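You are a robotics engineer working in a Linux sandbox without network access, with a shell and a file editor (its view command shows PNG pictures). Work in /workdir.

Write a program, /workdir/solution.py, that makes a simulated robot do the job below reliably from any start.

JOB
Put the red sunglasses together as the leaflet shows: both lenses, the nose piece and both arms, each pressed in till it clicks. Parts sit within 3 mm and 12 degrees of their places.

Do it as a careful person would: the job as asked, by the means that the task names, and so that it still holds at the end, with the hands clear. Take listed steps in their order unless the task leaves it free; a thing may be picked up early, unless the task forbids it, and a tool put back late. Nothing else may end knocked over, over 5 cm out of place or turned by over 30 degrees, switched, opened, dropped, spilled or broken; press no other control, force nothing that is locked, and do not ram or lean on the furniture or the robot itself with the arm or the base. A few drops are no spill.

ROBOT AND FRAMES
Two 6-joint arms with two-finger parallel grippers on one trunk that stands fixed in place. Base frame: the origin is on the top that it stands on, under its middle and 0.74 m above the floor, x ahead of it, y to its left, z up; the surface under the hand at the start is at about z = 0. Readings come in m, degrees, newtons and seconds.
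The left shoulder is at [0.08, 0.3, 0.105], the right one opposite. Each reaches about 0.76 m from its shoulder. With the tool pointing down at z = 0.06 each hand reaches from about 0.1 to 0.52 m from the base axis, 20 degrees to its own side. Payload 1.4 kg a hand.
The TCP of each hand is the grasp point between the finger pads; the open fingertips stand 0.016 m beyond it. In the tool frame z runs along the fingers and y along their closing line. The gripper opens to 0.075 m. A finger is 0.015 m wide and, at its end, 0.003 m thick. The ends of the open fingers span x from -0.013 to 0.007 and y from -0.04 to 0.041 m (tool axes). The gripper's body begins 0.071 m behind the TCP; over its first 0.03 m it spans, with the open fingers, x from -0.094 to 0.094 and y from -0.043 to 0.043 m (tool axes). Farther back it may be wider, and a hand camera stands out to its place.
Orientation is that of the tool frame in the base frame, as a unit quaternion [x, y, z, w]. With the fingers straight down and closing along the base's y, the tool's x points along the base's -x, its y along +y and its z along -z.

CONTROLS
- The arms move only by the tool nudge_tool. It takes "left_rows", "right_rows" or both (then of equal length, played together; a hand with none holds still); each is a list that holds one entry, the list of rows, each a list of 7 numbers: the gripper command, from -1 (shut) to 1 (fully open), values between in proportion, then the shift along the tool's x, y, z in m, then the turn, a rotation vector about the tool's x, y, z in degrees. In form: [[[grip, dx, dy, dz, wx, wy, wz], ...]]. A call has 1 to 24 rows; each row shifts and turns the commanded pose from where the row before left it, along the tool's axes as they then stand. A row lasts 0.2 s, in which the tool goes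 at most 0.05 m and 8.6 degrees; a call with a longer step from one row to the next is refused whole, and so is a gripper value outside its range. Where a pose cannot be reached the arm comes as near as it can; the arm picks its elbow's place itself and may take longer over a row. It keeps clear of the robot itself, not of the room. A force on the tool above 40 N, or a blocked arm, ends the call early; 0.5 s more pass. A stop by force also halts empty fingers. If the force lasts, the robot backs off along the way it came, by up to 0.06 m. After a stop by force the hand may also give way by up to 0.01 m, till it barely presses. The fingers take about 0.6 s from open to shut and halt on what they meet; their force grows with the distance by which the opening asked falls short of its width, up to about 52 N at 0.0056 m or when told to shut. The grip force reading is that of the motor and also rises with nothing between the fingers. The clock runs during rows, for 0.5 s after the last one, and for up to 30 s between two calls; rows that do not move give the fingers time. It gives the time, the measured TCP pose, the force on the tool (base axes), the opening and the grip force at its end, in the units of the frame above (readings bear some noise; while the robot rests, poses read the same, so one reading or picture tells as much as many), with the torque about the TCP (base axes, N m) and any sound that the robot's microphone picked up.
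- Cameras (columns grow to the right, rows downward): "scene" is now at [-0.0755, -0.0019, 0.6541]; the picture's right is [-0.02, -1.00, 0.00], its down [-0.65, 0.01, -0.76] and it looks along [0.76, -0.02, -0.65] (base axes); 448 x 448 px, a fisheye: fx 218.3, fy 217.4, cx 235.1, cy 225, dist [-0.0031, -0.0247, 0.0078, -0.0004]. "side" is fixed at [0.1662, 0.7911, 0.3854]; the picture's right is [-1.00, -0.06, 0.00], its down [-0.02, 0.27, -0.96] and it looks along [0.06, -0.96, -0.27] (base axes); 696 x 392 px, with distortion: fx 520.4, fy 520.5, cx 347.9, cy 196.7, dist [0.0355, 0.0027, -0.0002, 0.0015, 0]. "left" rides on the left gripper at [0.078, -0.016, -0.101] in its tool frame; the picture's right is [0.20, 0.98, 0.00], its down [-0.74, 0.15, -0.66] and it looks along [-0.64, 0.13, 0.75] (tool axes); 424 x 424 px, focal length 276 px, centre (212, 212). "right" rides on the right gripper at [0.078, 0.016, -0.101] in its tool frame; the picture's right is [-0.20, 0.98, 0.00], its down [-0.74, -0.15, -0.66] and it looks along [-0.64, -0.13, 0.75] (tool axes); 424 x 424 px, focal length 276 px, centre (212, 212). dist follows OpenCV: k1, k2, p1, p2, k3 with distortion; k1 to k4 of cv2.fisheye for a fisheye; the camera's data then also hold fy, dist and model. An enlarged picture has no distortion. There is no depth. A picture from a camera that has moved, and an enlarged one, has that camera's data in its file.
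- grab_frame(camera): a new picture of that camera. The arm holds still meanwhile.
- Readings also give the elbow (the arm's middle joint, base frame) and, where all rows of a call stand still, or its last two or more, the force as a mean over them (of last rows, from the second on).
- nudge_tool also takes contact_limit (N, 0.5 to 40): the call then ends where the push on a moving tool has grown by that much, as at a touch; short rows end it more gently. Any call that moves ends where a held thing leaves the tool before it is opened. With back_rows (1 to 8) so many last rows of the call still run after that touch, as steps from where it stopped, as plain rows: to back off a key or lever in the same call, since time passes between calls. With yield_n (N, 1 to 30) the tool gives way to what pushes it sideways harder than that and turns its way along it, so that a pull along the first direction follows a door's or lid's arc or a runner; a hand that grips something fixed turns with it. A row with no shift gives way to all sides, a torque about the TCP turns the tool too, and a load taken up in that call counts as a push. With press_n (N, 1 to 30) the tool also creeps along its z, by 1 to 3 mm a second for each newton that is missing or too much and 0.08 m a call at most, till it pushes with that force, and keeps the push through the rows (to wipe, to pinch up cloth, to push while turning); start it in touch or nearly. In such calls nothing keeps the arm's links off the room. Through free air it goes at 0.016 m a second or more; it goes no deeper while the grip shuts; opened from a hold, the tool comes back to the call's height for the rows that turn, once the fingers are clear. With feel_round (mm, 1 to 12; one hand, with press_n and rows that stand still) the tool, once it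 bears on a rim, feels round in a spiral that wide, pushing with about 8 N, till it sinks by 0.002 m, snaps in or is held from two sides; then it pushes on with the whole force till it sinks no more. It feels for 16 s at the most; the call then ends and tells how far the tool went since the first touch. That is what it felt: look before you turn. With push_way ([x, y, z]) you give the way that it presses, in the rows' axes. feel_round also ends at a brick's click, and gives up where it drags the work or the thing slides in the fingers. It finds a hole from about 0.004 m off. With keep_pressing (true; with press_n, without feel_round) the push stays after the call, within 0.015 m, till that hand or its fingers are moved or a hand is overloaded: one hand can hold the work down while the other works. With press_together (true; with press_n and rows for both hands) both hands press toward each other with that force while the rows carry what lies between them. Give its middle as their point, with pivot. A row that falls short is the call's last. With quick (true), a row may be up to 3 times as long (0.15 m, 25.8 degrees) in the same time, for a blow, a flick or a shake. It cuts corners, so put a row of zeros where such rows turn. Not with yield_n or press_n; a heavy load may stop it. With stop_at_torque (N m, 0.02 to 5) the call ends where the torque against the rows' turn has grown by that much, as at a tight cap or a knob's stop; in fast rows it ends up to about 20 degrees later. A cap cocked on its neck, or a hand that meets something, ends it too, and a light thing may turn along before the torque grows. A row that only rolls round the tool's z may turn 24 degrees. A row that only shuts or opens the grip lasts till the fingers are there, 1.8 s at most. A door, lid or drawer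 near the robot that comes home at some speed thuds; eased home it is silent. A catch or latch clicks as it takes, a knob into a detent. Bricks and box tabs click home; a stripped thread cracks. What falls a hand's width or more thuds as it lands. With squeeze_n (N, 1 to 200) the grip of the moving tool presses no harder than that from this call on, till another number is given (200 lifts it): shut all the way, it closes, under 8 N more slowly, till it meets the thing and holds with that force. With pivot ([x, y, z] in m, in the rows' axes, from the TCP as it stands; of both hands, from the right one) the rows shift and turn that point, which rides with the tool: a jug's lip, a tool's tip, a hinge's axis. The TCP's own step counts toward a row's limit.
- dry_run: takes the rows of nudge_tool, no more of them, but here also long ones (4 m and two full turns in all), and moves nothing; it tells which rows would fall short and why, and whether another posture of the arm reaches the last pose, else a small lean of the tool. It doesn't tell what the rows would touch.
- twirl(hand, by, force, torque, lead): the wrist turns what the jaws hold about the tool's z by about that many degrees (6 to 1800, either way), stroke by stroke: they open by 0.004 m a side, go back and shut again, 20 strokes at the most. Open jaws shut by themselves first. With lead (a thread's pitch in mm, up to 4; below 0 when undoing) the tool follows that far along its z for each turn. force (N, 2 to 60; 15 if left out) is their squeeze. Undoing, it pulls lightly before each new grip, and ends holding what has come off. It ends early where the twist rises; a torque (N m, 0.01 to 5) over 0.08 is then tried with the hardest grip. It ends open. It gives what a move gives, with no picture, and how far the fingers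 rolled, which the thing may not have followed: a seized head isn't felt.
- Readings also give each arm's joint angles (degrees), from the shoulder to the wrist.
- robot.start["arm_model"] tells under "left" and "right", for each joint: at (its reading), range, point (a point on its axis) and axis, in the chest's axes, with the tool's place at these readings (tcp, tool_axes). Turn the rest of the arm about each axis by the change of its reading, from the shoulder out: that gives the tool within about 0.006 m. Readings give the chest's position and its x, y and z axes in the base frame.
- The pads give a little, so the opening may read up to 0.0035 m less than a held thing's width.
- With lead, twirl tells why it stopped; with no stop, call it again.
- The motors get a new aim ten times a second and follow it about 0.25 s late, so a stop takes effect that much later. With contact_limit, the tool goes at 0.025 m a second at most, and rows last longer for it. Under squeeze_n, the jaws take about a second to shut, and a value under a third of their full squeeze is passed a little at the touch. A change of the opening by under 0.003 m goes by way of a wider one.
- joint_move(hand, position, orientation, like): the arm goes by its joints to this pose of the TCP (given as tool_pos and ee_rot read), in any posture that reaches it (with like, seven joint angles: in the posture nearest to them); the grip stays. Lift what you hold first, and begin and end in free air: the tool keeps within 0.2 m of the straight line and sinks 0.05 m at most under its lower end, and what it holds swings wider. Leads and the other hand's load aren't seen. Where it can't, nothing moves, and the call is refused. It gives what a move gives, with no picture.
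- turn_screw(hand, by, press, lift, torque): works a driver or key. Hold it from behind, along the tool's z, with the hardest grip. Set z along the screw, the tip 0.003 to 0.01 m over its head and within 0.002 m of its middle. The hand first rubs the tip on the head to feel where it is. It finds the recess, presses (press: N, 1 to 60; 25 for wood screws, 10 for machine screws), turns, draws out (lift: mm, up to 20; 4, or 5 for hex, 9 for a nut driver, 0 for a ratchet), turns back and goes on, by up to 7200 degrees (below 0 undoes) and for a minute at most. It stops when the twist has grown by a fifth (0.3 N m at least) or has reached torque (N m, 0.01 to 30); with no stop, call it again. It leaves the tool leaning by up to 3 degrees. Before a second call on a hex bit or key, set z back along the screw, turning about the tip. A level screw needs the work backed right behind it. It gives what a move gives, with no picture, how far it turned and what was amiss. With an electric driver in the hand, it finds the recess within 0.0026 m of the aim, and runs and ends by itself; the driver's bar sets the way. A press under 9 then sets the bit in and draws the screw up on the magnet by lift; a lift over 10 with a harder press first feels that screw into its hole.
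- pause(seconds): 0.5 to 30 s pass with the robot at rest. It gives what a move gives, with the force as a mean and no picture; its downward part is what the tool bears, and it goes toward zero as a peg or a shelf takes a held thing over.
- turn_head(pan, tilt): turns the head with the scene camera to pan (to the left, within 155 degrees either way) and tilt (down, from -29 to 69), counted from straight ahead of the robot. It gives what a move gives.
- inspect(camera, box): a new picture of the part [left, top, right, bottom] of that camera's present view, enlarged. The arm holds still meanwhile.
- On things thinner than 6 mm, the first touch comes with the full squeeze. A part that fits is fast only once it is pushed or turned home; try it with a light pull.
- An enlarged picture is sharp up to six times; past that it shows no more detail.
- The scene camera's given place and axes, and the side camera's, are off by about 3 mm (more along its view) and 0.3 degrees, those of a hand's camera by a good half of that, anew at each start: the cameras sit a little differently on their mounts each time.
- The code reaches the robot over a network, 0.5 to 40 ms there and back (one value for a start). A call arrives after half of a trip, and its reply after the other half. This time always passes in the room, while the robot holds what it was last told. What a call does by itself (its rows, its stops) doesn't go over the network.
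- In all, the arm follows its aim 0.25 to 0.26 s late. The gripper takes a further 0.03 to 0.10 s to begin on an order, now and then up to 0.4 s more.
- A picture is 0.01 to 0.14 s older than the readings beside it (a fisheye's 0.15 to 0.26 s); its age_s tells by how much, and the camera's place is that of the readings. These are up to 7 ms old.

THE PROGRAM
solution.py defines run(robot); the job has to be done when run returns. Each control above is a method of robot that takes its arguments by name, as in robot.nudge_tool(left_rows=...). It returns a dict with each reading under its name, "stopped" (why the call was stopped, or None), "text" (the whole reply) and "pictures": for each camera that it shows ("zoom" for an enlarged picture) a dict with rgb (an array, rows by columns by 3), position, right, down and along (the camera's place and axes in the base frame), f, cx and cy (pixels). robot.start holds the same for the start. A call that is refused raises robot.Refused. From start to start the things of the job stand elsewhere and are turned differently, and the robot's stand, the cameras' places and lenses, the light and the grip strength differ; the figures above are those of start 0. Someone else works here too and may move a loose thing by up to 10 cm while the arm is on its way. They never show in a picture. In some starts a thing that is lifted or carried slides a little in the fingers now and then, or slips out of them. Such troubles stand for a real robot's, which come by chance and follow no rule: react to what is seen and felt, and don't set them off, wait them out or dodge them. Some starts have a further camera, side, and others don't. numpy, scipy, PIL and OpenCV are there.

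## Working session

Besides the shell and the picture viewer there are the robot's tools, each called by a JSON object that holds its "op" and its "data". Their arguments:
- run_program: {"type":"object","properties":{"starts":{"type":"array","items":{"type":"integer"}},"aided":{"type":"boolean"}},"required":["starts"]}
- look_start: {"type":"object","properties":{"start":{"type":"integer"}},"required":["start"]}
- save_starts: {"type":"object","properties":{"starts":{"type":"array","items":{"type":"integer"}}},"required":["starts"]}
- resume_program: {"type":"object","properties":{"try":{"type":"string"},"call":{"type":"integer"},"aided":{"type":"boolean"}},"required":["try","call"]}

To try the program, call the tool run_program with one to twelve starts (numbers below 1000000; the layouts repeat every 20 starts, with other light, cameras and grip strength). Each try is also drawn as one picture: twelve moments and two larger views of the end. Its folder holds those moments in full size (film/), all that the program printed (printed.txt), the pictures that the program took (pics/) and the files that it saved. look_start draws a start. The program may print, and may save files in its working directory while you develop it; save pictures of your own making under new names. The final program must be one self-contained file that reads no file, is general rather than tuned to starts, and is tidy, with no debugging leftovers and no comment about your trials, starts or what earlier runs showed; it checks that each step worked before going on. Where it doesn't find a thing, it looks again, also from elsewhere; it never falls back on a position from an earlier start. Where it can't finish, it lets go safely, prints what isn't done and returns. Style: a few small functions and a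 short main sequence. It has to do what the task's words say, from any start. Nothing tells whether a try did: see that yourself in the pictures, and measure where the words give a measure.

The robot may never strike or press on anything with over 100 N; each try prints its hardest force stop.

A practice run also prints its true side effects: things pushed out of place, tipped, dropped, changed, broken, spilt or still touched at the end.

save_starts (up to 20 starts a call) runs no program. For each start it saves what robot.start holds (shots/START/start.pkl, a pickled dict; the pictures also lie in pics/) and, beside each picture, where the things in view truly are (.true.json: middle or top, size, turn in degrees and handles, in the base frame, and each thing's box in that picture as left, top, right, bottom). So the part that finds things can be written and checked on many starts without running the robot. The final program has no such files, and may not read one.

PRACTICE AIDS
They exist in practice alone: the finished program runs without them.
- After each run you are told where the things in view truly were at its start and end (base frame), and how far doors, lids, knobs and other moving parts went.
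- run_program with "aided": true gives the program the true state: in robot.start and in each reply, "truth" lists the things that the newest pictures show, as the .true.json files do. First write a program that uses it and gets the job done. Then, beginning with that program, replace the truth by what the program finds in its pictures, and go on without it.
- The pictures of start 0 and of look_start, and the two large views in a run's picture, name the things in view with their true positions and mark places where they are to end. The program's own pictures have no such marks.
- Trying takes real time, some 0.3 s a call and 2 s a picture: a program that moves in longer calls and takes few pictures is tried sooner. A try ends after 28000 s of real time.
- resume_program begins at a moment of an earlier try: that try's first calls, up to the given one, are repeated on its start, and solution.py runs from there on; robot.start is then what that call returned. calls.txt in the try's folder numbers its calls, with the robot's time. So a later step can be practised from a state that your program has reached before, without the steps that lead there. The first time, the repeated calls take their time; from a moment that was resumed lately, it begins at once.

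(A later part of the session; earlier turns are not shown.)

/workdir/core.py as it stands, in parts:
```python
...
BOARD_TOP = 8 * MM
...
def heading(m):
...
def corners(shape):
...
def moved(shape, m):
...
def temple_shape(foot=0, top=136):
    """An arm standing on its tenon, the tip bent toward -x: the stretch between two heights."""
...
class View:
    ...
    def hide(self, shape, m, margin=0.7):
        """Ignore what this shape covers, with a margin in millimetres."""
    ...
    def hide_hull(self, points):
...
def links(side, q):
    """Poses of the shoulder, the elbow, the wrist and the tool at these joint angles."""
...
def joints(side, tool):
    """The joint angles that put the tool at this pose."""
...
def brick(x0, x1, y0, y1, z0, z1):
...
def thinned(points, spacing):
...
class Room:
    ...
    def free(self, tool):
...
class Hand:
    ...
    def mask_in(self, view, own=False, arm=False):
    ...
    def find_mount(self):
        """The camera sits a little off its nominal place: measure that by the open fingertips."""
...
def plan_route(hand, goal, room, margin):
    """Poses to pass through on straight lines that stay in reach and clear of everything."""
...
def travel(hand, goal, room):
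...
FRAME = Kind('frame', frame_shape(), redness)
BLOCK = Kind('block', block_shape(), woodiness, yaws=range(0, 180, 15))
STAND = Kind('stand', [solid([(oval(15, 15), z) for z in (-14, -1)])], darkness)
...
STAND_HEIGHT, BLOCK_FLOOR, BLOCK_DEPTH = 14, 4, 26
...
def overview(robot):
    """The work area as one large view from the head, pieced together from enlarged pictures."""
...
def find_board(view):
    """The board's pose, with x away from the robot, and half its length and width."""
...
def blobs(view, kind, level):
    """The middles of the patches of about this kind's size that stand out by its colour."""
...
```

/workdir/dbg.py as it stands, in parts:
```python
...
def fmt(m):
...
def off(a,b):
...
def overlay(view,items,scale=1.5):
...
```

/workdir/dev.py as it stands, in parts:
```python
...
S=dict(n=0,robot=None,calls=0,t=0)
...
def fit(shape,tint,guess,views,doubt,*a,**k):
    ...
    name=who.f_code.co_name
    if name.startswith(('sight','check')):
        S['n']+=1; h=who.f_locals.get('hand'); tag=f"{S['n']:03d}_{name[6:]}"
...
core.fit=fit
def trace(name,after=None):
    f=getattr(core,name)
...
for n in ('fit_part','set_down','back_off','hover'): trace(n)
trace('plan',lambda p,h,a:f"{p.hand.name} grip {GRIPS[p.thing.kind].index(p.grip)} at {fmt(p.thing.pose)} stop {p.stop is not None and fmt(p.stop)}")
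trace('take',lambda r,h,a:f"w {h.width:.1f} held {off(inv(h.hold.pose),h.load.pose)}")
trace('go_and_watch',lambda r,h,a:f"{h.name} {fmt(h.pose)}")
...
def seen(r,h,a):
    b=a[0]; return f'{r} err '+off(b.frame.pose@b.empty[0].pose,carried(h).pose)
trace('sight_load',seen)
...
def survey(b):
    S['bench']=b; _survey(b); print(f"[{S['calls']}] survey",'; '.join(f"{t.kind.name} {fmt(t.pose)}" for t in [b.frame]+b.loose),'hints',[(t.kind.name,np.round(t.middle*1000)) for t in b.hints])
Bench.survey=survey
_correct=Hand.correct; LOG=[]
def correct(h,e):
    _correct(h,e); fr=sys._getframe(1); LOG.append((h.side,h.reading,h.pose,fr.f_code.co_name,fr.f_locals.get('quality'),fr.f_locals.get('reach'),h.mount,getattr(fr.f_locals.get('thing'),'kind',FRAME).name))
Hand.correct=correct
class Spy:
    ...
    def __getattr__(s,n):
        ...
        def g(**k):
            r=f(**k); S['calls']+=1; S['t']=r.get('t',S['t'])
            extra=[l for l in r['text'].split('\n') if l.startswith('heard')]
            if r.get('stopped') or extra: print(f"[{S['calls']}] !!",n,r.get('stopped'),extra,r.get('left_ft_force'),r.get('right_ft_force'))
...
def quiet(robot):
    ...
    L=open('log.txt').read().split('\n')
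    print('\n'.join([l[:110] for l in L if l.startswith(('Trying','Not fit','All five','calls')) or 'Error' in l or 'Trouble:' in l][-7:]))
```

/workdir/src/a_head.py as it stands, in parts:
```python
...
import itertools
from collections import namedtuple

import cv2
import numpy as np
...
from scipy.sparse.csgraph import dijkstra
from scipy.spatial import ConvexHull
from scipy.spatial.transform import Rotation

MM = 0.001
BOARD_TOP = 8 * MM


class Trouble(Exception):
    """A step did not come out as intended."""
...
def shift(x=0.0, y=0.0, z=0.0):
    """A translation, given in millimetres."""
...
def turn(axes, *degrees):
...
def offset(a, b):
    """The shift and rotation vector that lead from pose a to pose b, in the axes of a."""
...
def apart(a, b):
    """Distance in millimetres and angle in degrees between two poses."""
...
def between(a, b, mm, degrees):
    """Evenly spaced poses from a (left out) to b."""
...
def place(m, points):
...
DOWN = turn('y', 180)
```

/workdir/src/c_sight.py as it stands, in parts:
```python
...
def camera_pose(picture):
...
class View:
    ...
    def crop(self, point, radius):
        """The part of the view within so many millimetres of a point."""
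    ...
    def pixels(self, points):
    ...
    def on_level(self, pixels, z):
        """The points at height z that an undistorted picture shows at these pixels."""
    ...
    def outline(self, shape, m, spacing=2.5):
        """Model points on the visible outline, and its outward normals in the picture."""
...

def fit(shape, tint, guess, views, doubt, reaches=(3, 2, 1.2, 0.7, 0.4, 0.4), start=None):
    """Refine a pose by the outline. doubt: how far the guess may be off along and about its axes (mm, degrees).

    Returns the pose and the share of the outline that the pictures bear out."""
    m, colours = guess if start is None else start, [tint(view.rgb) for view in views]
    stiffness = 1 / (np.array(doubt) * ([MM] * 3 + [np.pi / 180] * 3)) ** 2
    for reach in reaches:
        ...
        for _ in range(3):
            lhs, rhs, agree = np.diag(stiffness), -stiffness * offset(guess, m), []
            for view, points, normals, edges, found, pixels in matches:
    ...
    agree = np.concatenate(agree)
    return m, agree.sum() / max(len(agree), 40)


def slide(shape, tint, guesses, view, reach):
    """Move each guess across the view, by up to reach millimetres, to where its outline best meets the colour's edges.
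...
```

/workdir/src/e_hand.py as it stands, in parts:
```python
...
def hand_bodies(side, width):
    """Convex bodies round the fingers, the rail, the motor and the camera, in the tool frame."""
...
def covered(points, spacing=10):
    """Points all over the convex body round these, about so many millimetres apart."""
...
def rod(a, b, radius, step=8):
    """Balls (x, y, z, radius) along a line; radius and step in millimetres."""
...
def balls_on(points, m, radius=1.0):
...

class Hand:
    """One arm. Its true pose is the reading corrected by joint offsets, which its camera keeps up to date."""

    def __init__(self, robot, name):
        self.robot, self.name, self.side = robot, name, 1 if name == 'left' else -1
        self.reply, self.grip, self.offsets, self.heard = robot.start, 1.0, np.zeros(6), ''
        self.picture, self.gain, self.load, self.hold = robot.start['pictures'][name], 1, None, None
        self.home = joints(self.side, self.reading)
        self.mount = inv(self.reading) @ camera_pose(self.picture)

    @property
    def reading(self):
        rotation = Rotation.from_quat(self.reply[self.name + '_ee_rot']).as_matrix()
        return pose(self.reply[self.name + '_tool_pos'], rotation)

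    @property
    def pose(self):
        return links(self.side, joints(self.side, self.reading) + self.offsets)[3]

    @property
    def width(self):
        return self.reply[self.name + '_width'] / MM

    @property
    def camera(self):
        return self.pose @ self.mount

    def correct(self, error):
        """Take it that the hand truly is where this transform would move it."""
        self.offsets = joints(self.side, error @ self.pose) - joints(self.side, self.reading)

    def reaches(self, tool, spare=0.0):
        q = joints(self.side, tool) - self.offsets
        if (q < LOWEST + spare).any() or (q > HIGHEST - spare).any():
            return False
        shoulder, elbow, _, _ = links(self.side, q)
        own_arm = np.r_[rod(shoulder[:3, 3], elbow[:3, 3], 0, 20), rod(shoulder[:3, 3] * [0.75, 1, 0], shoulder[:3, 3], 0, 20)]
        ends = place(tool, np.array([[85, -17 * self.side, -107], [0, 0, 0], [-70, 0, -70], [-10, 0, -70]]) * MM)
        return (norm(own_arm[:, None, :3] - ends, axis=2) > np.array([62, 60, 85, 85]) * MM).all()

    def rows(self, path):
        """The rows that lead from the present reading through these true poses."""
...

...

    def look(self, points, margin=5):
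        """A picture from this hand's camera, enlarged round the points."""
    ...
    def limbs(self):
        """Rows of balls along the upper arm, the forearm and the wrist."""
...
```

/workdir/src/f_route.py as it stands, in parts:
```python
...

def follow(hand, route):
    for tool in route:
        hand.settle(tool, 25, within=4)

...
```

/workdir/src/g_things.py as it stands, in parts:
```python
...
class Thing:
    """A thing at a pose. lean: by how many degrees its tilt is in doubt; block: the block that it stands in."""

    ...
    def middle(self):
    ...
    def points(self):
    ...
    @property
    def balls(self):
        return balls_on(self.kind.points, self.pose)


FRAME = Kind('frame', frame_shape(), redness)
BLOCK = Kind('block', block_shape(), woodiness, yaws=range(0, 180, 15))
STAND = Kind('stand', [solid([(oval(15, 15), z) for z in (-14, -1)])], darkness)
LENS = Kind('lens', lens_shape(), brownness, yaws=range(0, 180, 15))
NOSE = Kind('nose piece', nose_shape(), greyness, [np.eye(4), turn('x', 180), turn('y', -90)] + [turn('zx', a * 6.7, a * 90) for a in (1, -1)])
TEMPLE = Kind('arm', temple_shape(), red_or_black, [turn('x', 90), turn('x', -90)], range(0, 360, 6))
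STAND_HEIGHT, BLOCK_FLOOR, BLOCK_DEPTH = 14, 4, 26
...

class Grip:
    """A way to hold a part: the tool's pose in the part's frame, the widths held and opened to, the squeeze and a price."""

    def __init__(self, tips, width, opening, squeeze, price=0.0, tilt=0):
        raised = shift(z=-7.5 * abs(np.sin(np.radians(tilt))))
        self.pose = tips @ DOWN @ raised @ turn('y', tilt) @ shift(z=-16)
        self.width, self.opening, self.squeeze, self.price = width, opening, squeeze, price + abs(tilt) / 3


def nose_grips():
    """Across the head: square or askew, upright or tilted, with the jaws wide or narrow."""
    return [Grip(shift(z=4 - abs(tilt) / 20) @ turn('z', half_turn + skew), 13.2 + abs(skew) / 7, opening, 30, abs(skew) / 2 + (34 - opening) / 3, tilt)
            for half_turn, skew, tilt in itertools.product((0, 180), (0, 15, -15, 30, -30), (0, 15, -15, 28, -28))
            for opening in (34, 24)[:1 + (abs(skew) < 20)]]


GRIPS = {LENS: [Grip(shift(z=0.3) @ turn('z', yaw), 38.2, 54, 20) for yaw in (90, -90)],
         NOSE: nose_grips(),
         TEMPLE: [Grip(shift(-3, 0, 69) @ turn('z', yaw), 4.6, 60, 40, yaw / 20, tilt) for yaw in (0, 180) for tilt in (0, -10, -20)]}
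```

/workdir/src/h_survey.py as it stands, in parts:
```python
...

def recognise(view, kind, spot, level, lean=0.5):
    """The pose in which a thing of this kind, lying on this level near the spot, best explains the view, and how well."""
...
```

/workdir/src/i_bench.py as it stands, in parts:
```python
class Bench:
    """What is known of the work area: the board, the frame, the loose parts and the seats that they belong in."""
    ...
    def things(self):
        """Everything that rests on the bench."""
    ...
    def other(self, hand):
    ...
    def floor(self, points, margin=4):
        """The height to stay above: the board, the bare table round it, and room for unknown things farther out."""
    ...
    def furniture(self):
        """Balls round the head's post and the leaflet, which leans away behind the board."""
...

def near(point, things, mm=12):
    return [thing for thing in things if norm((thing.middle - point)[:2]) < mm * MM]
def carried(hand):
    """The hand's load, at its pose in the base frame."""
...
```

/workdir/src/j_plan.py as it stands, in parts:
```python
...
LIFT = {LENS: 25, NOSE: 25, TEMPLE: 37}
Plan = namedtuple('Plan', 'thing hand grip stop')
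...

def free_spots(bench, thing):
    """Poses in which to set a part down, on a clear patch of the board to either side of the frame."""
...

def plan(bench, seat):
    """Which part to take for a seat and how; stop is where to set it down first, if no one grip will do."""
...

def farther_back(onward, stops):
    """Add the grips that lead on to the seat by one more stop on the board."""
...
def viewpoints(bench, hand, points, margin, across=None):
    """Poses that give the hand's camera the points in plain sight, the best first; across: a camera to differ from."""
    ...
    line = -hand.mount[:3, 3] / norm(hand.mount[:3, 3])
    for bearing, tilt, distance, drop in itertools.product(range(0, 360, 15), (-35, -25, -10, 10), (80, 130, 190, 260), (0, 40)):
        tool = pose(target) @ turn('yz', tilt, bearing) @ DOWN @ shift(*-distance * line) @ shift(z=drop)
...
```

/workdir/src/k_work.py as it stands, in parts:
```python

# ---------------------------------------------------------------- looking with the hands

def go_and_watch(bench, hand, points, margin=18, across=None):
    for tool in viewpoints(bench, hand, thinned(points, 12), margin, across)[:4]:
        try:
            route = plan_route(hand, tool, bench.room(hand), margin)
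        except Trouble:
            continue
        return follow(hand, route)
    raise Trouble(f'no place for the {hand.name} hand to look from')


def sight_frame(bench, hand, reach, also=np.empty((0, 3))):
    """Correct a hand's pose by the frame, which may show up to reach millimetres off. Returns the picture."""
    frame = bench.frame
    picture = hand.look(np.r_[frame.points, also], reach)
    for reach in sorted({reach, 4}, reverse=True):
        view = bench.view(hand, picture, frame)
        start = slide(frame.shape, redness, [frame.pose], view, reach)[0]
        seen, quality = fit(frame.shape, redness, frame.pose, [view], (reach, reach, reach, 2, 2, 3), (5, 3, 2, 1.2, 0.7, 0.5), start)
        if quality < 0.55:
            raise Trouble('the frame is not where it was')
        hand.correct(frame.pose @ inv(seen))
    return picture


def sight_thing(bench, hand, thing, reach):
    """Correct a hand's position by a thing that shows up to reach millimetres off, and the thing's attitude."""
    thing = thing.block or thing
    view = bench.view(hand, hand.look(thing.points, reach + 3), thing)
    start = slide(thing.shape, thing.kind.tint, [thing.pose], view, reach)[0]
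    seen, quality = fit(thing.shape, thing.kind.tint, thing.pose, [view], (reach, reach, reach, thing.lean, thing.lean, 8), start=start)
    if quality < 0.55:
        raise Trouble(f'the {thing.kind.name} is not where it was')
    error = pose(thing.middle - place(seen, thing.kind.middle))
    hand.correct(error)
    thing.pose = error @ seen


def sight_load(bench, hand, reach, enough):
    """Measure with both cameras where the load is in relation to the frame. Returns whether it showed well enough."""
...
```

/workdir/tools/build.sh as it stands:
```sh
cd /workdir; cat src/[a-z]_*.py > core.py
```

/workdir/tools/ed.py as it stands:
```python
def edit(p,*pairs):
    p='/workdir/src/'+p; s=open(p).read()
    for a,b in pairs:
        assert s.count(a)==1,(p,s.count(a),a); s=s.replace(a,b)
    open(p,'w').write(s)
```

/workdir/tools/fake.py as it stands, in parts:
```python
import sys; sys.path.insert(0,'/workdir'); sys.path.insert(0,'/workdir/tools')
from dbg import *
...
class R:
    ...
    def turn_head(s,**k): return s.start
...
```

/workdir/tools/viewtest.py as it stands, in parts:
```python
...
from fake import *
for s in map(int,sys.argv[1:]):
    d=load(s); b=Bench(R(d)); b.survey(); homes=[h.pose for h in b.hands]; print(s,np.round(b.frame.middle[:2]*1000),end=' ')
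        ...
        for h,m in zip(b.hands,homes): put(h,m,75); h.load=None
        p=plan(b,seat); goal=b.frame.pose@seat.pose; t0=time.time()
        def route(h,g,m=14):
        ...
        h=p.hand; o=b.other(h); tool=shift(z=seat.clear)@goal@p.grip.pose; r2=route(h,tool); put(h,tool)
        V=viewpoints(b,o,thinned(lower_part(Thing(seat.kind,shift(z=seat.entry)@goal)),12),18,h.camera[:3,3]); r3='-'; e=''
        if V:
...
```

```bash
cd /workdir; cp -r src src_024
python - <<'E'
import sys; sys.path.insert(0,'/workdir/tools')
from ed import edit
edit('a_head.py',("from collections import namedtuple\n","from collections import namedtuple\nfrom contextlib import suppress\n"),
("from scipy.spatial import ConvexHull\n","from scipy.spatial import ConvexHull, KDTree\n"))
edit('c_sight.py',
('''def fit(shape, tint, guess, views, doubt, reaches=(3, 2, 1.2, 0.7, 0.4, 0.4), start=None):
    """Refine a pose by the outline. doubt: how far the guess may be off along and about its axes (mm, degrees).

    Returns the pose and the share of the outline that the pictures bear out."""
    m, colours = guess if start is None else start, [tint(view.rgb) for view in views]
''','''def fit(shape, tint, guess, views, doubt, reaches=(3, 2, 1.2, 0.7, 0.4, 0.4), start=None, axes=None):
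    """Refine a pose by the outline. Returns it, and the share of the outline that the pictures bear out.

    doubt: how far the guess may be off (mm, degrees) along and about the axes, by default the base's through its middle."""
    axes = pose(place(guess, corners(shape).mean(0))) if axes is None else axes
    inner, colours = inv(axes) @ guess, [tint(view.rgb) for view in views]
    shape, m = moved(shape, inner), axes if start is None else start @ inv(inner)
'''),
("-stiffness * offset(guess, m), []","-stiffness * offset(axes, m), []"),
("    return m, agree.sum() / max(len(agree), 40)","    return m @ inner, agree.sum() / max(len(agree), 40)"))

s=open('/workdir/src/e_hand.py').read()
a=s.index('class Hand:'); b=s.index('    def look(self')
s=s[:a]+'''class Hand:
    """One arm. Its true pose is the reading, amended by what its camera has shown of the joints' and the survey's errors."""

    def __init__(self, robot, name):
        self.robot, self.name, self.side = robot, name, 1 if name == 'left' else -1
        self.reply, self.grip, self.heard = robot.start, 1.0, ''
        self.picture, self.gain = robot.start['pictures'][name], 1
        self.load = self.hold = self.origin = None
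        self.errors, self.certainty = np.zeros(9), np.diag(1 / np.array([1.4, 0.7, 0.7, 2.2, 1.4, 1.8, 4, 4, 1]) ** 2)
        self.correction, self.evidence = np.eye(4), None
        self.home = joints(self.side, self.reading)
        self.mount = inv(self.reading) @ camera_pose(self.picture)

    @property
    def reading(self):
        rotation = Rotation.from_quat(self.reply[self.name + '_ee_rot']).as_matrix()
        return pose(self.reply[self.name + '_tool_pos'], rotation)

    @property
    def pose(self):
        return self.correction @ self.model(joints(self.side, self.reading), self.errors)

    @property
    def width(self):
        return self.reply[self.name + '_width'] / MM

    @property
    def camera(self):
        return self.pose @ self.mount

    def model(self, q, errors):
        return shift(*errors[6:]) @ links(self.side, q + errors[:6])[3]

    def angles(self, tool):
        """The joint readings with which the tool truly has this pose."""
        return joints(self.side, inv(self.correction @ shift(*self.errors[6:])) @ tool) - self.errors[:6]

    def correct(self, error, point, turned=False):
        """Take it that the hand truly is where this transform would move it, as seen at a point."""
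        self.correction = error @ self.correction
        weights = np.repeat([1, 1.3 * turned], 3) / max(1, norm(point - self.camera[:3, 3]) / 0.17) ** 2
        self.evidence = joints(self.side, self.reading), self.pose, point, weights

    def learn(self):
        """Before leaving a place, turn the correction made there into knowledge of the lasting errors."""
        if self.evidence:
            q, true, point, weights = self.evidence
            misfits = [offset(pose(point), self.model(q, self.errors + step) @ inv(true) @ pose(point)) for step in np.eye(10, 9, -1) / 100]
            misfits = np.array(misfits) * weights / UNITS
            slope = (misfits[1:] - misfits[0]) * 100
            self.certainty += slope @ slope.T
            self.errors = self.errors - np.linalg.solve(self.certainty, slope @ misfits[0])
        self.correction, self.evidence = np.eye(4), None

    def reaches(self, tool, spare=0.0):
        q = self.angles(tool)
        if (q < LOWEST + spare).any() or (q > HIGHEST - spare).any():
            return False
        shoulder, elbow, _, _ = links(self.side, q)
        own_arm = np.r_[rod(shoulder[:3, 3], elbow[:3, 3], 0, 20), rod(shoulder[:3, 3] * [0.75, 1, 0], shoulder[:3, 3], 0, 20)]
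        ends = place(tool, np.array([[85, -17 * self.side, -107], [0, 0, 0], [-70, 0, -70], [-10, 0, -70]]) * MM)
        return (norm(own_arm[:, None, :3] - ends, axis=2) > np.array([62, 60, 85, 85]) * MM).all()

    def play(self, rows, **options):
        for i in range(0, len(rows), 24):
            self.reply = self.robot.nudge_tool(**{self.name + '_rows': [rows[i:i + 24]]}, **options)
            self.heard += ' '.join(line for line in self.reply['text'].splitlines() if line.startswith('heard'))
            if self.load and (self.width < self.hold.width - 4 or 'left the tool' in str(self.reply['stopped'])):
                lost, self.load = self.load, None
                raise Trouble(f'the {lost.kind.name} slipped out')
            if self.reply['stopped'] or 'out of reach' in self.reply['text']:
                raise Trouble(f'the {self.name} hand was stopped')

    def trace(self, path):
        """Go through these true poses, one a row."""
        aims = [self.reading] + [links(self.side, self.angles(tool))[3] for tool in path]
        steps = [offset(a, b) for a, b in zip(aims, aims[1:])]
        self.play([[self.grip, *step[:3].tolist(), *np.degrees(step[3:]).tolist()] for step in steps])

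    def move(self, goal, mm):
        """Go straight to a pose, by this many millimetres a row."""
        self.trace(between(self.pose, goal, mm, 7))

    def settle(self, goal, mm, within=0.6):
        for _ in range(4):
            self.move(goal, mm)
            distance, angle = apart(self.pose, goal)
            if distance < within and angle < 1:
                return
        if distance > 5:
            raise Trouble(f'the {self.name} hand fell short')

    def rise(self, mm):
        self.settle(shift(z=mm) @ self.pose, 4, within=3)

    def jaws(self, width, **options):
        """Open or shut to a width in millimetres."""
        self.grip = float(np.clip(width / 37.5 - 1, -1, 1))
        self.play([[self.grip, 0, 0, 0, 0, 0, 0]] * 3, **options)

    def press(self, force):
        """Creep straight down till the push reaches this force."""
        self.play([[self.grip, 0, 0, 0, 0, 0, 0]] * 8, press_n=force, push_way=(-self.pose[2, :3]).tolist())

'''+s[b:]
s=s.replace('''    def balls(self):
        skin = np.concatenate([covered(points) for points in hand_bodies(self.side, self.width)])
        return np.concatenate([balls_on(skin, self.pose, 6), *self.limbs()])
''','''    def balls(self):
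        """Balls round the arm, with the berth that the robot keeps between its arms."""
        skin = np.concatenate([covered(points, 16) for points in hand_bodies(self.side, self.width)])
        return np.concatenate([balls_on(skin, self.pose, 26), *self.limbs()])
''')
open('/workdir/src/e_hand.py','w').write(s)
edit('a_head.py',("BOARD_TOP = 8 * MM\n","UNITS = np.repeat([MM, np.pi / 180], 3)\nBOARD_TOP = 8 * MM\n"))
edit('c_sight.py',("(np.array(doubt) * ([MM] * 3 + [np.pi / 180] * 3)) ** 2","(doubt * UNITS) ** 2"))
edit('f_route.py',("def follow(hand, route):\n","def follow(hand, route):\n    hand.learn()\n"))

s=open('/workdir/src/g_things.py').read()
a=s.index('class Grip:')
s=s[:a]+'''class Grip:
    """A way to hold a part: the tool's pose in the part's frame, the widths held and opened to, the squeeze and a price.

    final: whether the part can be fitted in it; skews: turns from which shutting the jaws brings the part into it."""

    def __init__(self, tips, tilt, width, opening, squeeze, price=0.0, final=True, skews=(0,)):
        raised = shift(z=-7.5 * abs(np.sin(np.radians(tilt))))
        self.pose = tips @ DOWN @ raised @ turn('y', tilt) @ shift(z=-16)
        self.width, self.opening, self.squeeze = width, opening, squeeze
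        self.price, self.final, self.skews = price + abs(tilt) / 3, final, skews


def nose_grips():
    """Across the head: upright or tilted, with the jaws wide or narrow. Only one way round can the camera see the wings."""
    return [Grip(shift(z=4 - abs(tilt) / 20) @ turn('z', yaw), tilt, 13.2, opening, 30, (34 - opening) / 3, yaw == 0, skews)
            for yaw, tilt in itertools.product((0, 180), (0, 15, -15, 28, -28))
            for opening, skews in ((34, (0, 15, -15, 30, -30)), (24, (0,)))]


GRIPS = {LENS: [Grip(shift(z=0.3) @ turn('z', yaw), 0, 38.2, 54, 20, skews=(0, 180)) for yaw in (90, -90)],
         NOSE: nose_grips(),
         TEMPLE: [Grip(shift(-3, 0, 69) @ turn('z', yaw), tilt, 4.6, 60, 40, yaw / 20) for yaw in (0, 180) for tilt in (0, -10, -20)]}
'''
s=s.replace('''    """A thing at a pose. lean: by how many degrees its tilt is in doubt; block: the block that it stands in."""''','''    """A thing at a pose. lean: by how many degrees its tilt is in doubt; block: what it stands in."""''')
s=s.replace('''        return balls_on(self.kind.points, self.pose)
''','''        return balls_on(self.kind.points, self.pose)

    def lies_on(self, other):
        return KDTree(other.points[:, :2]).query(self.points[:, :2])[0].min() < 2 * MM
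''')
open('/workdir/src/g_things.py','w').write(s)

s=open('/workdir/src/h_survey.py').read()
a=s.index('def recognise(')
s=s[:a]+'''def recognise(view, kind, spot, level, close):
    """The pose in which a thing of this kind, lying on this level near the spot, best explains the view, and how well.

    In a close view it may also lean or lie higher."""
    view, results = view.crop(spot, 2 * kind.radius + 10), []
    tilts = [np.eye(4)] + [turn('zxz', -bearing, 24 * 16 / kind.radius, bearing) for bearing in range(0, 360, 45) if close]
    doubt, reaches = ((8, 8, 6, 8, 8, 10), (3, 2, 1.5, 1, 0.7, 0.7)) if close else ((5, 5, 0.2, 0.5, 0.5, 10), (3, 2, 1.5, 1.5))

    def grounded(m, middle):
        height = (place(m, kind.middle) - place(m, kind.points).min(0))[2]
        return pose(view.on_level(view.pixels(middle), level + height) - place(m, kind.middle)) @ m

    for rest in kind.rests:
        guesses = [grounded(tilt @ turn('z', yaw) @ rest, spot) for tilt in tilts for yaw in kind.yaws]
        for guess in slide(kind.shape, kind.tint, guesses, view, 0.6 * kind.radius)[:6 if close else 3]:
            m, quality = fit(kind.shape, kind.tint, grounded(guess, place(guess, kind.middle)), [view], doubt, reaches)
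            results.append((m, quality - 0.08 * (rest is not kind.rests[0])))
    m, quality = max(results, key=lambda result: result[1])
    return grounded(m, place(m, kind.middle)) if place(m, kind.points)[:, 2].min() < level + 2.5 * MM else m, quality


def standing_arm(view, block):
    """The arm that stands in this block, if there is one."""
    shape, foot = temple_shape(BLOCK_DEPTH), block.pose @ shift(z=BLOCK_FLOOR)
    view = view.crop(place(foot, TEMPLE.middle), 90)
    fits = [fit(shape, TEMPLE.tint, foot @ turn('z', yaw), [view], (1, 1, 0.2, 2, 2, 1), (6, 4, 2.5, 2.5), axes=foot) for yaw in (0, 180)]
    m, quality = max(fits, key=lambda result: result[1])
    return Thing(TEMPLE, m, block=block) if quality > 0.45 else None
'''
open('/workdir/src/h_survey.py','w').write(s)
E
grep -n "def survey" -A60 src/i_bench.py | head -5
```

```text
54:    def survey(self):
55-        """Find everything afresh in the head's view."""
56-        self.robot.turn_head(pan=0, tilt=62)
57-        view = overview(self.robot)
58-        if self.board is None:
```

```bash
cd /workdir; python - <<'E'
s=open('/workdir/src/i_bench.py').read()
a=s.index('    def survey(self):'); b=s.index('def near(')
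s=s[:a]+'''    def survey(self):
        """Find everything afresh in the head's view."""
        self.robot.turn_head(pan=0, tilt=62)
        view = overview(self.robot)
        if self.board is None:
            self.board, self.half = find_board(view)
        for hand in self.hands:
            hand.mask_in(view, arm=True)
        view.hide_hull(self.furniture()[2][:, :3] * [1.25, 1.25, 1])
        view.hide_hull(self.furniture()[0][:, :3] * [1.25, 1.25, 0])
        frames = self.find(view, FRAME, 1, enough=0.55)
        if not frames:
            raise Trouble('the frame is not to be seen')
        for thing in self.seated:
            thing.pose = frames[0].pose @ inv(self.frame.pose) @ thing.pose
        self.frame, self.loose, self.hints = frames[0], [], []
        if not self.fixtures:
            self.fixtures = self.find(view, BLOCK, 2)
            self.fixtures += [Thing(STAND, lens.pose) for lens in self.find(view, LENS, 2, raised=STAND_HEIGHT)]
        self.gather(view)
        for thing in list(self.loose):
            if not thing.block and (thing.lies_on(self.frame) or np.ptp(self.floor(thing.points, 2))):
                self.loose.remove(thing)
                self.hints.insert(0, thing)

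    def gather(self, view, close=False):
        """Add the loose parts that the view shows."""
        standing = [standing_arm(view, block) for block in self.fixtures if block.kind is BLOCK]
        self.loose += [arm for arm in standing if arm and not near(arm.middle, self.loose)][:self.missing(TEMPLE)]
        for kind in (LENS, NOSE, TEMPLE):
            for thing in self.things():
                if thing.kind is not STAND and (thing.kind is not FRAME or kind is TEMPLE):
                    view.hide(thing.shape, thing.pose, 1.5)
            self.loose += self.find(view, kind, self.missing(kind), close)

    def missing(self, kind):
        known = self.loose + [hand.load for hand in self.hands if hand.load]
        return sum(seat.kind is kind for seat in self.empty) - sum(thing.kind is kind for thing in known)

    def find(self, view, kind, count, close=False, raised=0, enough=0.75):
        """Up to so many things of this kind, the most convincing first. Doubtful places are kept as hints."""
        results, stands = [], [thing for thing in self.fixtures if thing.kind is STAND and kind is LENS]
        for spot in blobs(view, kind, BOARD_TOP + kind.rests[0][2, 3] + 8 * MM) if count > 0 else []:
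            level = float(self.floor(spot, -kind.radius * close)) + (STAND_HEIGHT if near(spot, stands) else raised) * MM
            if level < 0.05 and place(inv(self.board), spot)[0] < self.half[0] + 15 * MM:
                m, quality = recognise(view, kind, spot, level, close)
                results += [(quality, Thing(kind, m, 1 + close))] if quality > 0.4 else []
        found = []
        for quality, thing in sorted(results, key=lambda result: -result[0]):
            if len(found) < count and not near(thing.middle, found, 20):
                (found if quality > enough else self.hints).append(thing)
        return found


'''+s[b:]
open('/workdir/src/i_bench.py','w').write(s)

s=open('/workdir/src/j_plan.py').read()
a=s.index('Plan = '); b=s.index('def free_spots')
s=s[:a]+'''Plan = namedtuple('Plan', 'hand grip skew stop')


def ways(bench, kind, at, grips, skip, lift=0):
    """The hands and grips that can take or leave a part at this pose, each with a mark for its clearance."""
    marks = {}
    for hand, opening in itertools.product(bench.hands, {grip.opening for grip in grips}):
        room = bench.room(hand, opening, skip)
        for grip in (grip for grip in grips if grip.opening == opening):
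            tools = [shift(z=(lift or LIFT[kind]) * share) @ at @ grip.pose for share in (0, 0.5, 1)]
            if room.height(tools[0]) > -1 and all(hand.reaches(tool, 3) for tool in tools):
                gap = min(map(room.gap, tools))
                if gap > 2:
                    marks[hand, grip] = -60 / min(gap, 20) - 30 * norm(at[:2, 3] - [0.06, 0.3 * hand.side])
    return marks


'''+s[b:]
a=s.index('def plan('); b=s.index('def farther_back')
s=s[:a]+'''def plan(bench, thing, seat):
    """How to take a part for its seat; stop is where to set it down first, if no one grip will do."""
    kind, grips = thing.kind, GRIPS[thing.kind]
    low = [thing, bench.frame] + [other for other in bench.seated if other.kind is not TEMPLE]
    finals = ways(bench, kind, bench.frame.pose @ seat.pose, [grip for grip in grips if grip.final], low, seat.clear)
    onward, takes, stops, best = {way: (mark, None) for way, mark in finals.items()}, [], None, (-np.inf, None)
    for skew in {skew for grip in grips for skew in grip.skews}:
        marks = ways(bench, kind, thing.pose @ turn('z', skew), [grip for grip in grips if skew in grip.skews], [thing])
        takes += [(mark - way[1].price - 25 * abs(np.sin(np.radians(skew))), way, skew) for way, mark in marks.items()]
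    for _ in range(4 if takes else 0):
        options = [(mark + onward[way][0], Plan(*way, skew, onward[way][1])) for mark, way, skew in takes if way in onward]
        if options:
            return max(options, key=lambda option: option[0])[1]
        stops = stops or [(spot, ways(bench, kind, spot, grips, [thing])) for spot in free_spots(bench, thing)]
        onward = farther_back(onward, stops)
    raise Trouble(f'no way to take the {seat.name}')


'''+s[b:]
s=s.replace(", stops, best = {way: (mark, None) for way, mark in finals.items()}, [], None, (-np.inf, None)",", stops = {way: (mark, None) for way, mark in finals.items()}, [], None")
s=s.replace("(-35, -25, -10, 10), (80, 130, 190, 260), (0, 40))","(-25, -10, 10), (80, 130, 190, 260, 320), (0, 40))")
open('/workdir/src/j_plan.py','w').write(s)

open('/workdir/src/k_work.py','w').write('''

# ---------------------------------------------------------------- looking with the hands

def go_and_watch(bench, hand, points, margin=18, across=None):
    for tool in viewpoints(bench, hand, thinned(points, 12), margin, across)[:6]:
        with suppress(Trouble):
            route = plan_route(hand, tool, bench.room(hand), margin)
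            break
    else:
        raise Trouble(f'no place for the {hand.name} hand to look from')
    follow(hand, route)


def sight_frame(bench, hand, reach, also=np.empty((0, 3))):
    """Correct a hand's pose by the frame, which may show up to reach millimetres off. Returns the picture."""
    frame = bench.frame
    picture = hand.look(np.r_[frame.points, also], reach)
    for reach in sorted({reach, 4}, reverse=True):
        view, lean = bench.view(hand, picture, frame), 0.6 + reach / 25
        start = slide(frame.shape, redness, [frame.pose], view, reach)[0]
        seen, quality = fit(frame.shape, redness, frame.pose, [view], (reach, reach, reach, lean, lean, 3), (5, 3, 2, 1.2, 0.7, 0.5), start)
        if quality < 0.55:
            raise Trouble('the frame is not where it was')
        hand.correct(frame.pose @ inv(seen), frame.middle, turned=True)
    return picture


def sight_thing(bench, hand, thing, reach):
    """Correct a hand's position by a thing that shows up to reach millimetres off, and the thing's attitude.

    Returns whether it showed."""
    thing = thing.block or thing
    view = bench.view(hand, hand.look(thing.points, reach + 3), thing)
    start = slide(thing.shape, thing.kind.tint, [thing.pose], view, reach)[0]
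    seen, quality = fit(thing.shape, thing.kind.tint, thing.pose, [view], (reach, reach, reach, thing.lean, thing.lean, 8), start=start)
    if quality > 0.6:
        error = pose(thing.middle - place(seen, thing.kind.middle))
        hand.correct(error, thing.middle)
        thing.pose = error @ seen
    return quality > 0.6


def sight_load(bench, hand, reach, enough):
    """Measure where the load is in relation to the frame. Returns whether it showed well enough.

    A lens is large enough for one camera to tell its distance; for the other parts the free hand watches from the side."""
    kind = hand.load.kind
    lookers = [hand] if kind is LENS else [hand, bench.other(hand)]
    pictures = [sight_frame(bench, each, reach, lower_part(carried(hand))) for each in lookers]
    views = [bench.view(each, picture, hand.load) for each, picture in zip(lookers, pictures)]
    pads, taken = hand.pose @ shift(z=10), hand.pose @ inv(hand.hold.pose)
    seen, quality = fit(kind.shape, kind.tint, carried(hand).pose, views, (0.7, 0.3, 0.7, 0.3, 0.7, 0.3), (2, 1.5, 1, 0.7, 0.5, 0.5), axes=pads)
    if quality < 0.9:
        swung = [pads @ turn('y', angle) @ inv(pads) @ taken for angle in range(-24, 25, 4)]
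        for start in [seen] + slide(kind.shape, kind.tint, swung, views[-1], 12)[:3]:
            other = fit(kind.shape, kind.tint, taken, views, (5, 0.5, 5, 1, 8, 2), (3, 2, 1.5, 1, 0.7, 0.5, 0.5), start, pads)
            seen, quality = other if other[1] > quality + 0.05 else (seen, quality)
    if quality > enough:
        hand.load.pose = inv(hand.pose) @ seen
    return quality > enough


def lower_part(thing):
    points = thing.points
    return points[points[:, 2] < points[:, 2].min() + 55 * MM]


def look_closely(bench, hand, points):
    """Add to the loose parts those that the hand's camera shows round the points."""
    if norm(points.mean(0) - bench.frame.middle) < 0.1:
        sight_frame(bench, hand, 15)
    bench.gather(bench.view(hand, hand.look(points, 20)), close=True)


def search(bench, kind):
    """Look with the hands for parts that the head is not sure of: at the doubtful places first, then all over the board."""
    patches = [place(bench.board @ shift(x, y), brick(-55, 55, -55, 55, 0, 0)) for y in (0, 130, -130, 260, -260) for x in (80, -60, -200)]
    while bench.missing(kind):
        hint = next((thing for thing in bench.hints if thing.kind is kind), None)
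        if not (hint or patches):
            raise Trouble(f'no {kind.name} is to be seen')
        points = hint.points if hint else patches.pop(0)
        hand = bench.hands[int(points[:, 1].mean() < 0)]
        park(bench, bench.other(hand))
        with suppress(Trouble):
            go_and_watch(bench, hand, points)
            look_closely(bench, hand, points)
        if hint:
            bench.hints = [thing for thing in bench.hints if not near(hint.middle, [thing], 25)]


# ---------------------------------------------------------------- the steps

def park(bench, hand):
    travel(hand, hand.model(hand.home, hand.errors), bench.room(hand))
    if not hand.load and hand.grip < 1:
        hand.jaws(75)


def hover(bench, thing, how):
    """Bring the hand over a part. Returns whether it lies as was thought."""
    hand, expected = how.hand, thing.pose
    above = shift(z=25) @ thing.pose @ turn('z', how.skew) @ how.grip.pose
    park(bench, bench.other(hand))
    hand.jaws(how.grip.opening)
    if bench.room(hand, skip=[thing]).gap(above) < 12:
        go_and_watch(bench, hand, thing.points)
        sight_thing(bench, hand, thing, 14)
    travel(hand, above, bench.room(hand))
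    if sight_thing(bench, hand, thing, 14):
        return apart(expected, thing.pose)[1] < 6
    bench.loose.remove(thing)
    look_closely(bench, hand, thing.points)
    if bench.missing(thing.kind):
        raise Trouble(f'the {thing.kind.name} is not where it was')
    return False


def take(bench, thing, how):
    """Pick up the part under the hand and lift it clear."""
    kind, hand, grip, skew = thing.kind, how.hand, how.grip, turn('z', how.skew)
    for height in (12, 3, 0):
        hand.settle(shift(z=height) @ thing.pose @ skew @ grip.pose, 5)
        if not sight_thing(bench, hand, thing, 4):
            raise Trouble(f'the {kind.name} is not where it was')
    hand.settle(thing.pose @ skew @ grip.pose, 5)
    hand.jaws(0, squeeze_n=grip.squeeze)
    if abs(hand.width - grip.width) > 2.5:
        raise Trouble(f'the {kind.name} was not caught')
    bench.loose.remove(thing)
    hand.load, hand.hold, hand.origin = Thing(kind, inv(hand.pose) @ thing.pose @ skew), grip, thing
    hand.rise(LIFT[kind])


def let_go(hand):
    """Open the jaws and rise from the part."""
    hand.load = None
    hand.jaws(hand.hold.width + 9)
    hand.rise(22)
    hand.jaws(hand.hold.opening)


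def set_down(bench, hand, there):
    """Put the load down so that it becomes this thing."""
    tool = there.pose @ inv(hand.load.pose)
    travel(hand, shift(z=LIFT[there.kind]) @ tool, bench.room(hand))
    if there.block and not sight_thing(bench, hand, there, 12):
        raise Trouble('the block is not to be seen')
    hand.settle(shift(z=BLOCK_DEPTH + 3 if there.block else 10) @ tool, 4)
    hand.press(3)
    bench.loose.append(there)
    let_go(hand)


def come_down(hand, tool):
    """Go to a nearby pose from above, and always from the same side, so that the joints' play is taken up alike."""
    sideways = np.cross([0, 0, 1], tool[:3, 3] - [0.06, 0.3 * hand.side, 0])
    path = [shift(*sideways / norm(sideways) * aside) @ shift(z=up) @ tool for aside, up in ((0, 5), (4, 8), (2, 6), (0, 4), (0, 2), (0, 0))]
    hand.trace(between(hand.pose, path[0], 5, 3) + path[1:])


def line_up(bench, hand, seat):
    """Measure the load well over its seat, then bring it just short of it."""
    goal = aim = bench.frame.pose @ seat.pose @ shift(z=seat.entry + 1.5)
    if not sight_load(bench, hand, 15, 0.55):
        raise Trouble(f'the {seat.name} is not to be seen in the hand')
    for attempt in range(12):
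        come_down(hand, aim @ inv(hand.load.pose))
        sight_load(bench, hand, 4, 0.75)
        error = offset(goal, carried(hand).pose) / UNITS
        if norm(error[:2]) < seat.play * (0.45 + 0.05 * attempt) and abs(error[2]) < 1.4 and norm(error[3:]) < 2:
            return
        aim = goal @ shift(*error[:3] * (0.4 if norm(error[:3]) < 2.5 else 0))
    raise Trouble(f'the {seat.name} could not be lined up')


def clicks(hand, force):
    hand.press(force)
    return 'snap' in hand.heard or 'click' in hand.heard


def plug_in(bench, hand, seat):
    """Press a nose piece or an arm home while holding it."""
    goal = bench.frame.pose @ seat.pose
    go_and_watch(bench, bench.other(hand), lower_part(Thing(seat.kind, shift(z=seat.entry) @ goal)), across=hand.camera[:3, 3])
    for _ in range(4):
        line_up(bench, hand, seat)
        hand.move(shift(z=-4) @ hand.pose, 1.01)
        for force in (5, 8, 12, 16):
            if clicks(hand, force):
                return
            sight_load(bench, hand, 4, 0.75)
            if offset(goal, carried(hand).pose)[2] / MM > seat.entry - 2:
                break
        hand.move(shift(z=seat.clear) @ goal @ inv(hand.load.pose), 4)
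    raise Trouble(f'the {seat.name} does not go in')


def lay_in(bench, hand, seat):
    """Lay a lens in its rim."""
    line_up(bench, hand, seat)
    hand.move(shift(z=-1.5) @ hand.pose, 1)
    let_go(hand)


def press_lens(bench, hand, seat):
    """Press the lens that lies in a rim home with the shut fingers."""
    above = min((bench.frame.pose @ seat.pose @ shift(z=22) @ grip.pose for grip in GRIPS[LENS]), key=lambda tool: abs(hand.angles(tool)[5]))
    hand.jaws(0)
    travel(hand, above, bench.room(hand))
    sight_frame(bench, hand, 10)
    hand.settle(shift(z=-12) @ above, 5, within=1)
    if not any(clicks(hand, force) for force in (5, 8, 12)):
        raise Trouble(f'the {seat.name} does not go in')


def fetch(bench, seat):
    """Get a part for this seat into a hand, in a grip that lets it be fitted. Returns the hand."""
    goal = bench.frame.pose @ seat.pose
    for _ in range(8):
        search(bench, seat.kind)
        thing = min((thing for thing in bench.loose if thing.kind is seat.kind), key=lambda thing: norm(thing.middle - goal[:3, 3]))
        if seat.kind is LENS and near(goal[:3, 3], [thing], 2.5):
            bench.loose.remove(thing)
            return bench.hands[int(goal[1, 3] < bench.frame.middle[1])]
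        how = plan(bench, thing, seat)
        if hover(bench, thing, how):
            take(bench, thing, how)
            if how.stop is None:
                return how.hand
            set_down(bench, how.hand, Thing(seat.kind, how.stop))
    raise Trouble(f'the {seat.name} could not be turned round')


def fit_part(bench, seat):
    hand = next((hand for hand in bench.hands if hand.load), None) or fetch(bench, seat)
    goal, hand.heard = bench.frame.pose @ seat.pose, ''
    park(bench, bench.other(hand))
    if hand.load:
        travel(hand, shift(z=seat.clear) @ goal @ inv(hand.load.pose), bench.room(hand))
        sight_frame(bench, hand, 20)
        (lay_in if seat.kind is LENS else plug_in)(bench, hand, seat)
    if seat.kind is LENS:
        press_lens(bench, hand, seat)
    bench.seated.append(Thing(seat.kind, goal))
    bench.empty.remove(seat)
    if hand.load:
        let_go(hand)
    else:
        hand.rise(25)


def back_off(bench):
    """Rise from the work and clear the head's view."""
    for hand in bench.hands:
        if not hand.load and hand.grip == -1 and hand.width > 1:
            hand.jaws(hand.width + 9)
        if bench.room(hand).free(hand.pose) < 12:
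            hand.rise(22)
    for hand in sorted(bench.hands, key=lambda hand: apart(hand.pose, hand.model(hand.home, hand.errors))[0]):
        park(bench, hand)


def get_bearings(bench):
    """Find everything, and let each hand learn by the frame where it truly is."""
    if bench.frame:
        back_off(bench)
    bench.survey()
    for hand in (hand for hand in bench.hands if not hand.errors.any()):
        park(bench, bench.other(hand))
        hand.find_mount()
        go_and_watch(bench, hand, bench.frame.points, 30)
        sight_frame(bench, hand, 40)
        hand.learn()


def finish(bench):
    """Put back what is still held, and take the hands away."""
    for hand in bench.hands:
        with suppress(Trouble):
            if hand.load:
                back_off(bench)
                set_down(bench, hand, hand.origin)
    with suppress(Trouble):
        if bench.frame:
            back_off(bench)


def run(robot):
    bench = Bench(robot)
    for _ in range(10):
        try:
            get_bearings(bench)
            while bench.empty:
                fit_part(bench, bench.empty[0])
            break
        except Trouble as trouble:
            print(f'Setback: {trouble}.')
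    finish(bench)
    print('Not fitted: ' + ', '.join(seat.name for seat in bench.empty) if bench.empty else 'All five parts have clicked in.')
''')

s=open('/workdir/dev.py').read()
s=s.replace("""trace('plan',lambda p,h,a:f"{p.hand.name} grip {GRIPS[p.thing.kind].index(p.grip)} at {fmt(p.thing.pose)} stop {p.stop is not None and fmt(p.stop)}")""",
"""trace('plan',lambda p,h,a:f"{p.hand.name} grip {GRIPS[a[1].kind].index(p.grip)} skew {p.skew} at {fmt(a[1].pose)} stop {p.stop is not None and fmt(p.stop)}")
trace('look_closely',lambda r,h,a:'; '.join(f"{t.kind.name} {fmt(t.pose)}" for t in a[0].loose if not t.block))""")
s=s.replace("""lambda r,h,a:f"w {h.width:.1f} held {off(inv(h.hold.pose),h.load.pose)}")""","""lambda r,h,a:f"w {a[2].hand.width:.1f} held {off(inv(a[2].hand.hold.pose),a[2].hand.load.pose)}")""")
s=s.replace("return f'{r} err '+off(b.frame.pose@b.empty[0].pose,carried(h).pose)","return f'{r} err '+off(b.frame.pose@b.empty[0].pose,carried(h).pose)+' held '+off(inv(h.hold.pose),h.load.pose)")
s=s.replace("def correct(h,e):\n    _correct(h,e);","def correct(h,e,*a,**k):\n    _correct(h,e,*a,**k);")
s=s.replace("l.startswith('heard')]","l.startswith('heard') or 'out of reach' in l]").replace("'Trying'","'Setback'")
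s=s.replace("""'; '.join(f"{t.kind.name} {fmt(t.pose)}" for t in [b.frame]+b.loose)""","""'; '.join(f"{t.kind.name} {np.round(t.pose[:3,3]*1000)} {heading(t.pose):.0f}" for t in [b.frame]+b.loose)""")
s=s.replace("if name.startswith(('sight','check')):","if name=='recognise' and who.f_locals.get('close'): S['close']=views\n    if name.startswith(('sight','check')):")
s=s.replace("def trace(name,","""_rec=core.recognise
def recognise(view,kind,spot,level,close):
    m,q=_rec(view,kind,spot,level,close)
    if close:
        S['n']+=1; tag=f"{S['n']:03d}_close"; print(f"   {tag} {kind.name} q{q:.2f} {fmt(m)}"); cv2.imwrite(tag+'.jpg',overlay(view,[(kind.shape,m)],1)[...,::-1])
    return m,q
core.recognise=recognise
def trace(name,""")
open('/workdir/dev.py','w').write(s)
s=open('/workdir/tools/viewtest.py').read()
s=s.replace("p=plan(b,seat)","thing,p=pl(b,seat)").replace("p.thing","thing").replace("for s in map(","""def pl(b,seat):
    t=min((t for t in b.loose if t.kind is seat.kind),key=lambda t:norm(t.middle-(b.frame.pose@seat.pose)[:3,3])); p=plan(b,t,seat); t.pose=t.pose@turn('z',p.skew)
    if seat.kind is NOSE: print(f'[g{GRIPS[NOSE].index(p.grip)} s{p.skew}]',end='')
    return t,p
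for s in map(""",1).replace("V=viewpoints(","V=[] if seat.kind is LENS else viewpoints(")
open('/workdir/tools/viewtest.py','w').write(s)
E
sh tools/build.sh; (python tools/viewtest.py 0 10 17 11 > /tmp/a.txt 2>&1 &); python tools/viewtest.py 16 3 9 1; sleep 8; cat /tmp/a.txt
```

```text
16 [221. -24.] | l 21-12 v0  2s | r 21-12 v0  2s [g6 s0]stop 1 3 [g0 s0]| r 21112 v14 az85 el26 d361 3s | l 22322 v13 az-98 el32 d336 3s | r 22112 v15 az68 el29 d373 1s 
3 [280.  67.] | l 31-12 v0  1s | r 21-12 v0  1s [g3 s0]| l 21222 v26 az-130 el24 d300 4s | l 22112 v18 az-84 el28 d431 2s | r 22112 v9 az84 el28 d370 2s 
9 [223.  21.] | l 31-12 v0  3s | r 31-12 v0  1s [g3 s0]| l 22112 v18 az-70 el25 d363 2s | l 22112 v15 az-83 el28 d432 2s | r 22112 v12 az68 el28 d371 2s 
1 [283. -27.] | l 21-12 v0  1s | r 31-12 v0  1s [g0 s15]| l 22213 v10 az-101 el29 d328 2s | l 22222 v17 az-98 el32 d335 2s | r 22112 v17 az83 el28 d371 1s 
0 [226. -78.] | l 21-12 v0  1s | r 31-12 v0  2s [g0 s-30]| r 21112 v18 az100 el25 d364 1s | l 22222 v6 az-99 el28 d374 3s | r 22112 v16 az69 el28 d370 2s 
10 [277.  16.] | l 21-12 v0  1s | r 21-12 v0  1s [g0 s-30]| r 22113 v14 az101 el25 d365 3s | l 22222 v18 az-98 el32 d336 2s | r 22112 v13 az84 el28 d373 2s 
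17 [277. -82.] | l 21-12 v0  2s | r 31-12 v0  1s [g8 s0]| r 21112 v21 az86 el26 d362 2s | l 22332 v6 az-99 el32 d336 3s | r 22112 v17 az84 el29 d373 2s 
11 [273. -32.] | l 21-12 v0  1s | r 31-12 v0  1s [g0 s0]| l 31212 v9 az-100 el29 d326 2s | l 22222 v13 az-99 el32 d336 3s | r 22112 v17 az84 el29 d373 2s 
```

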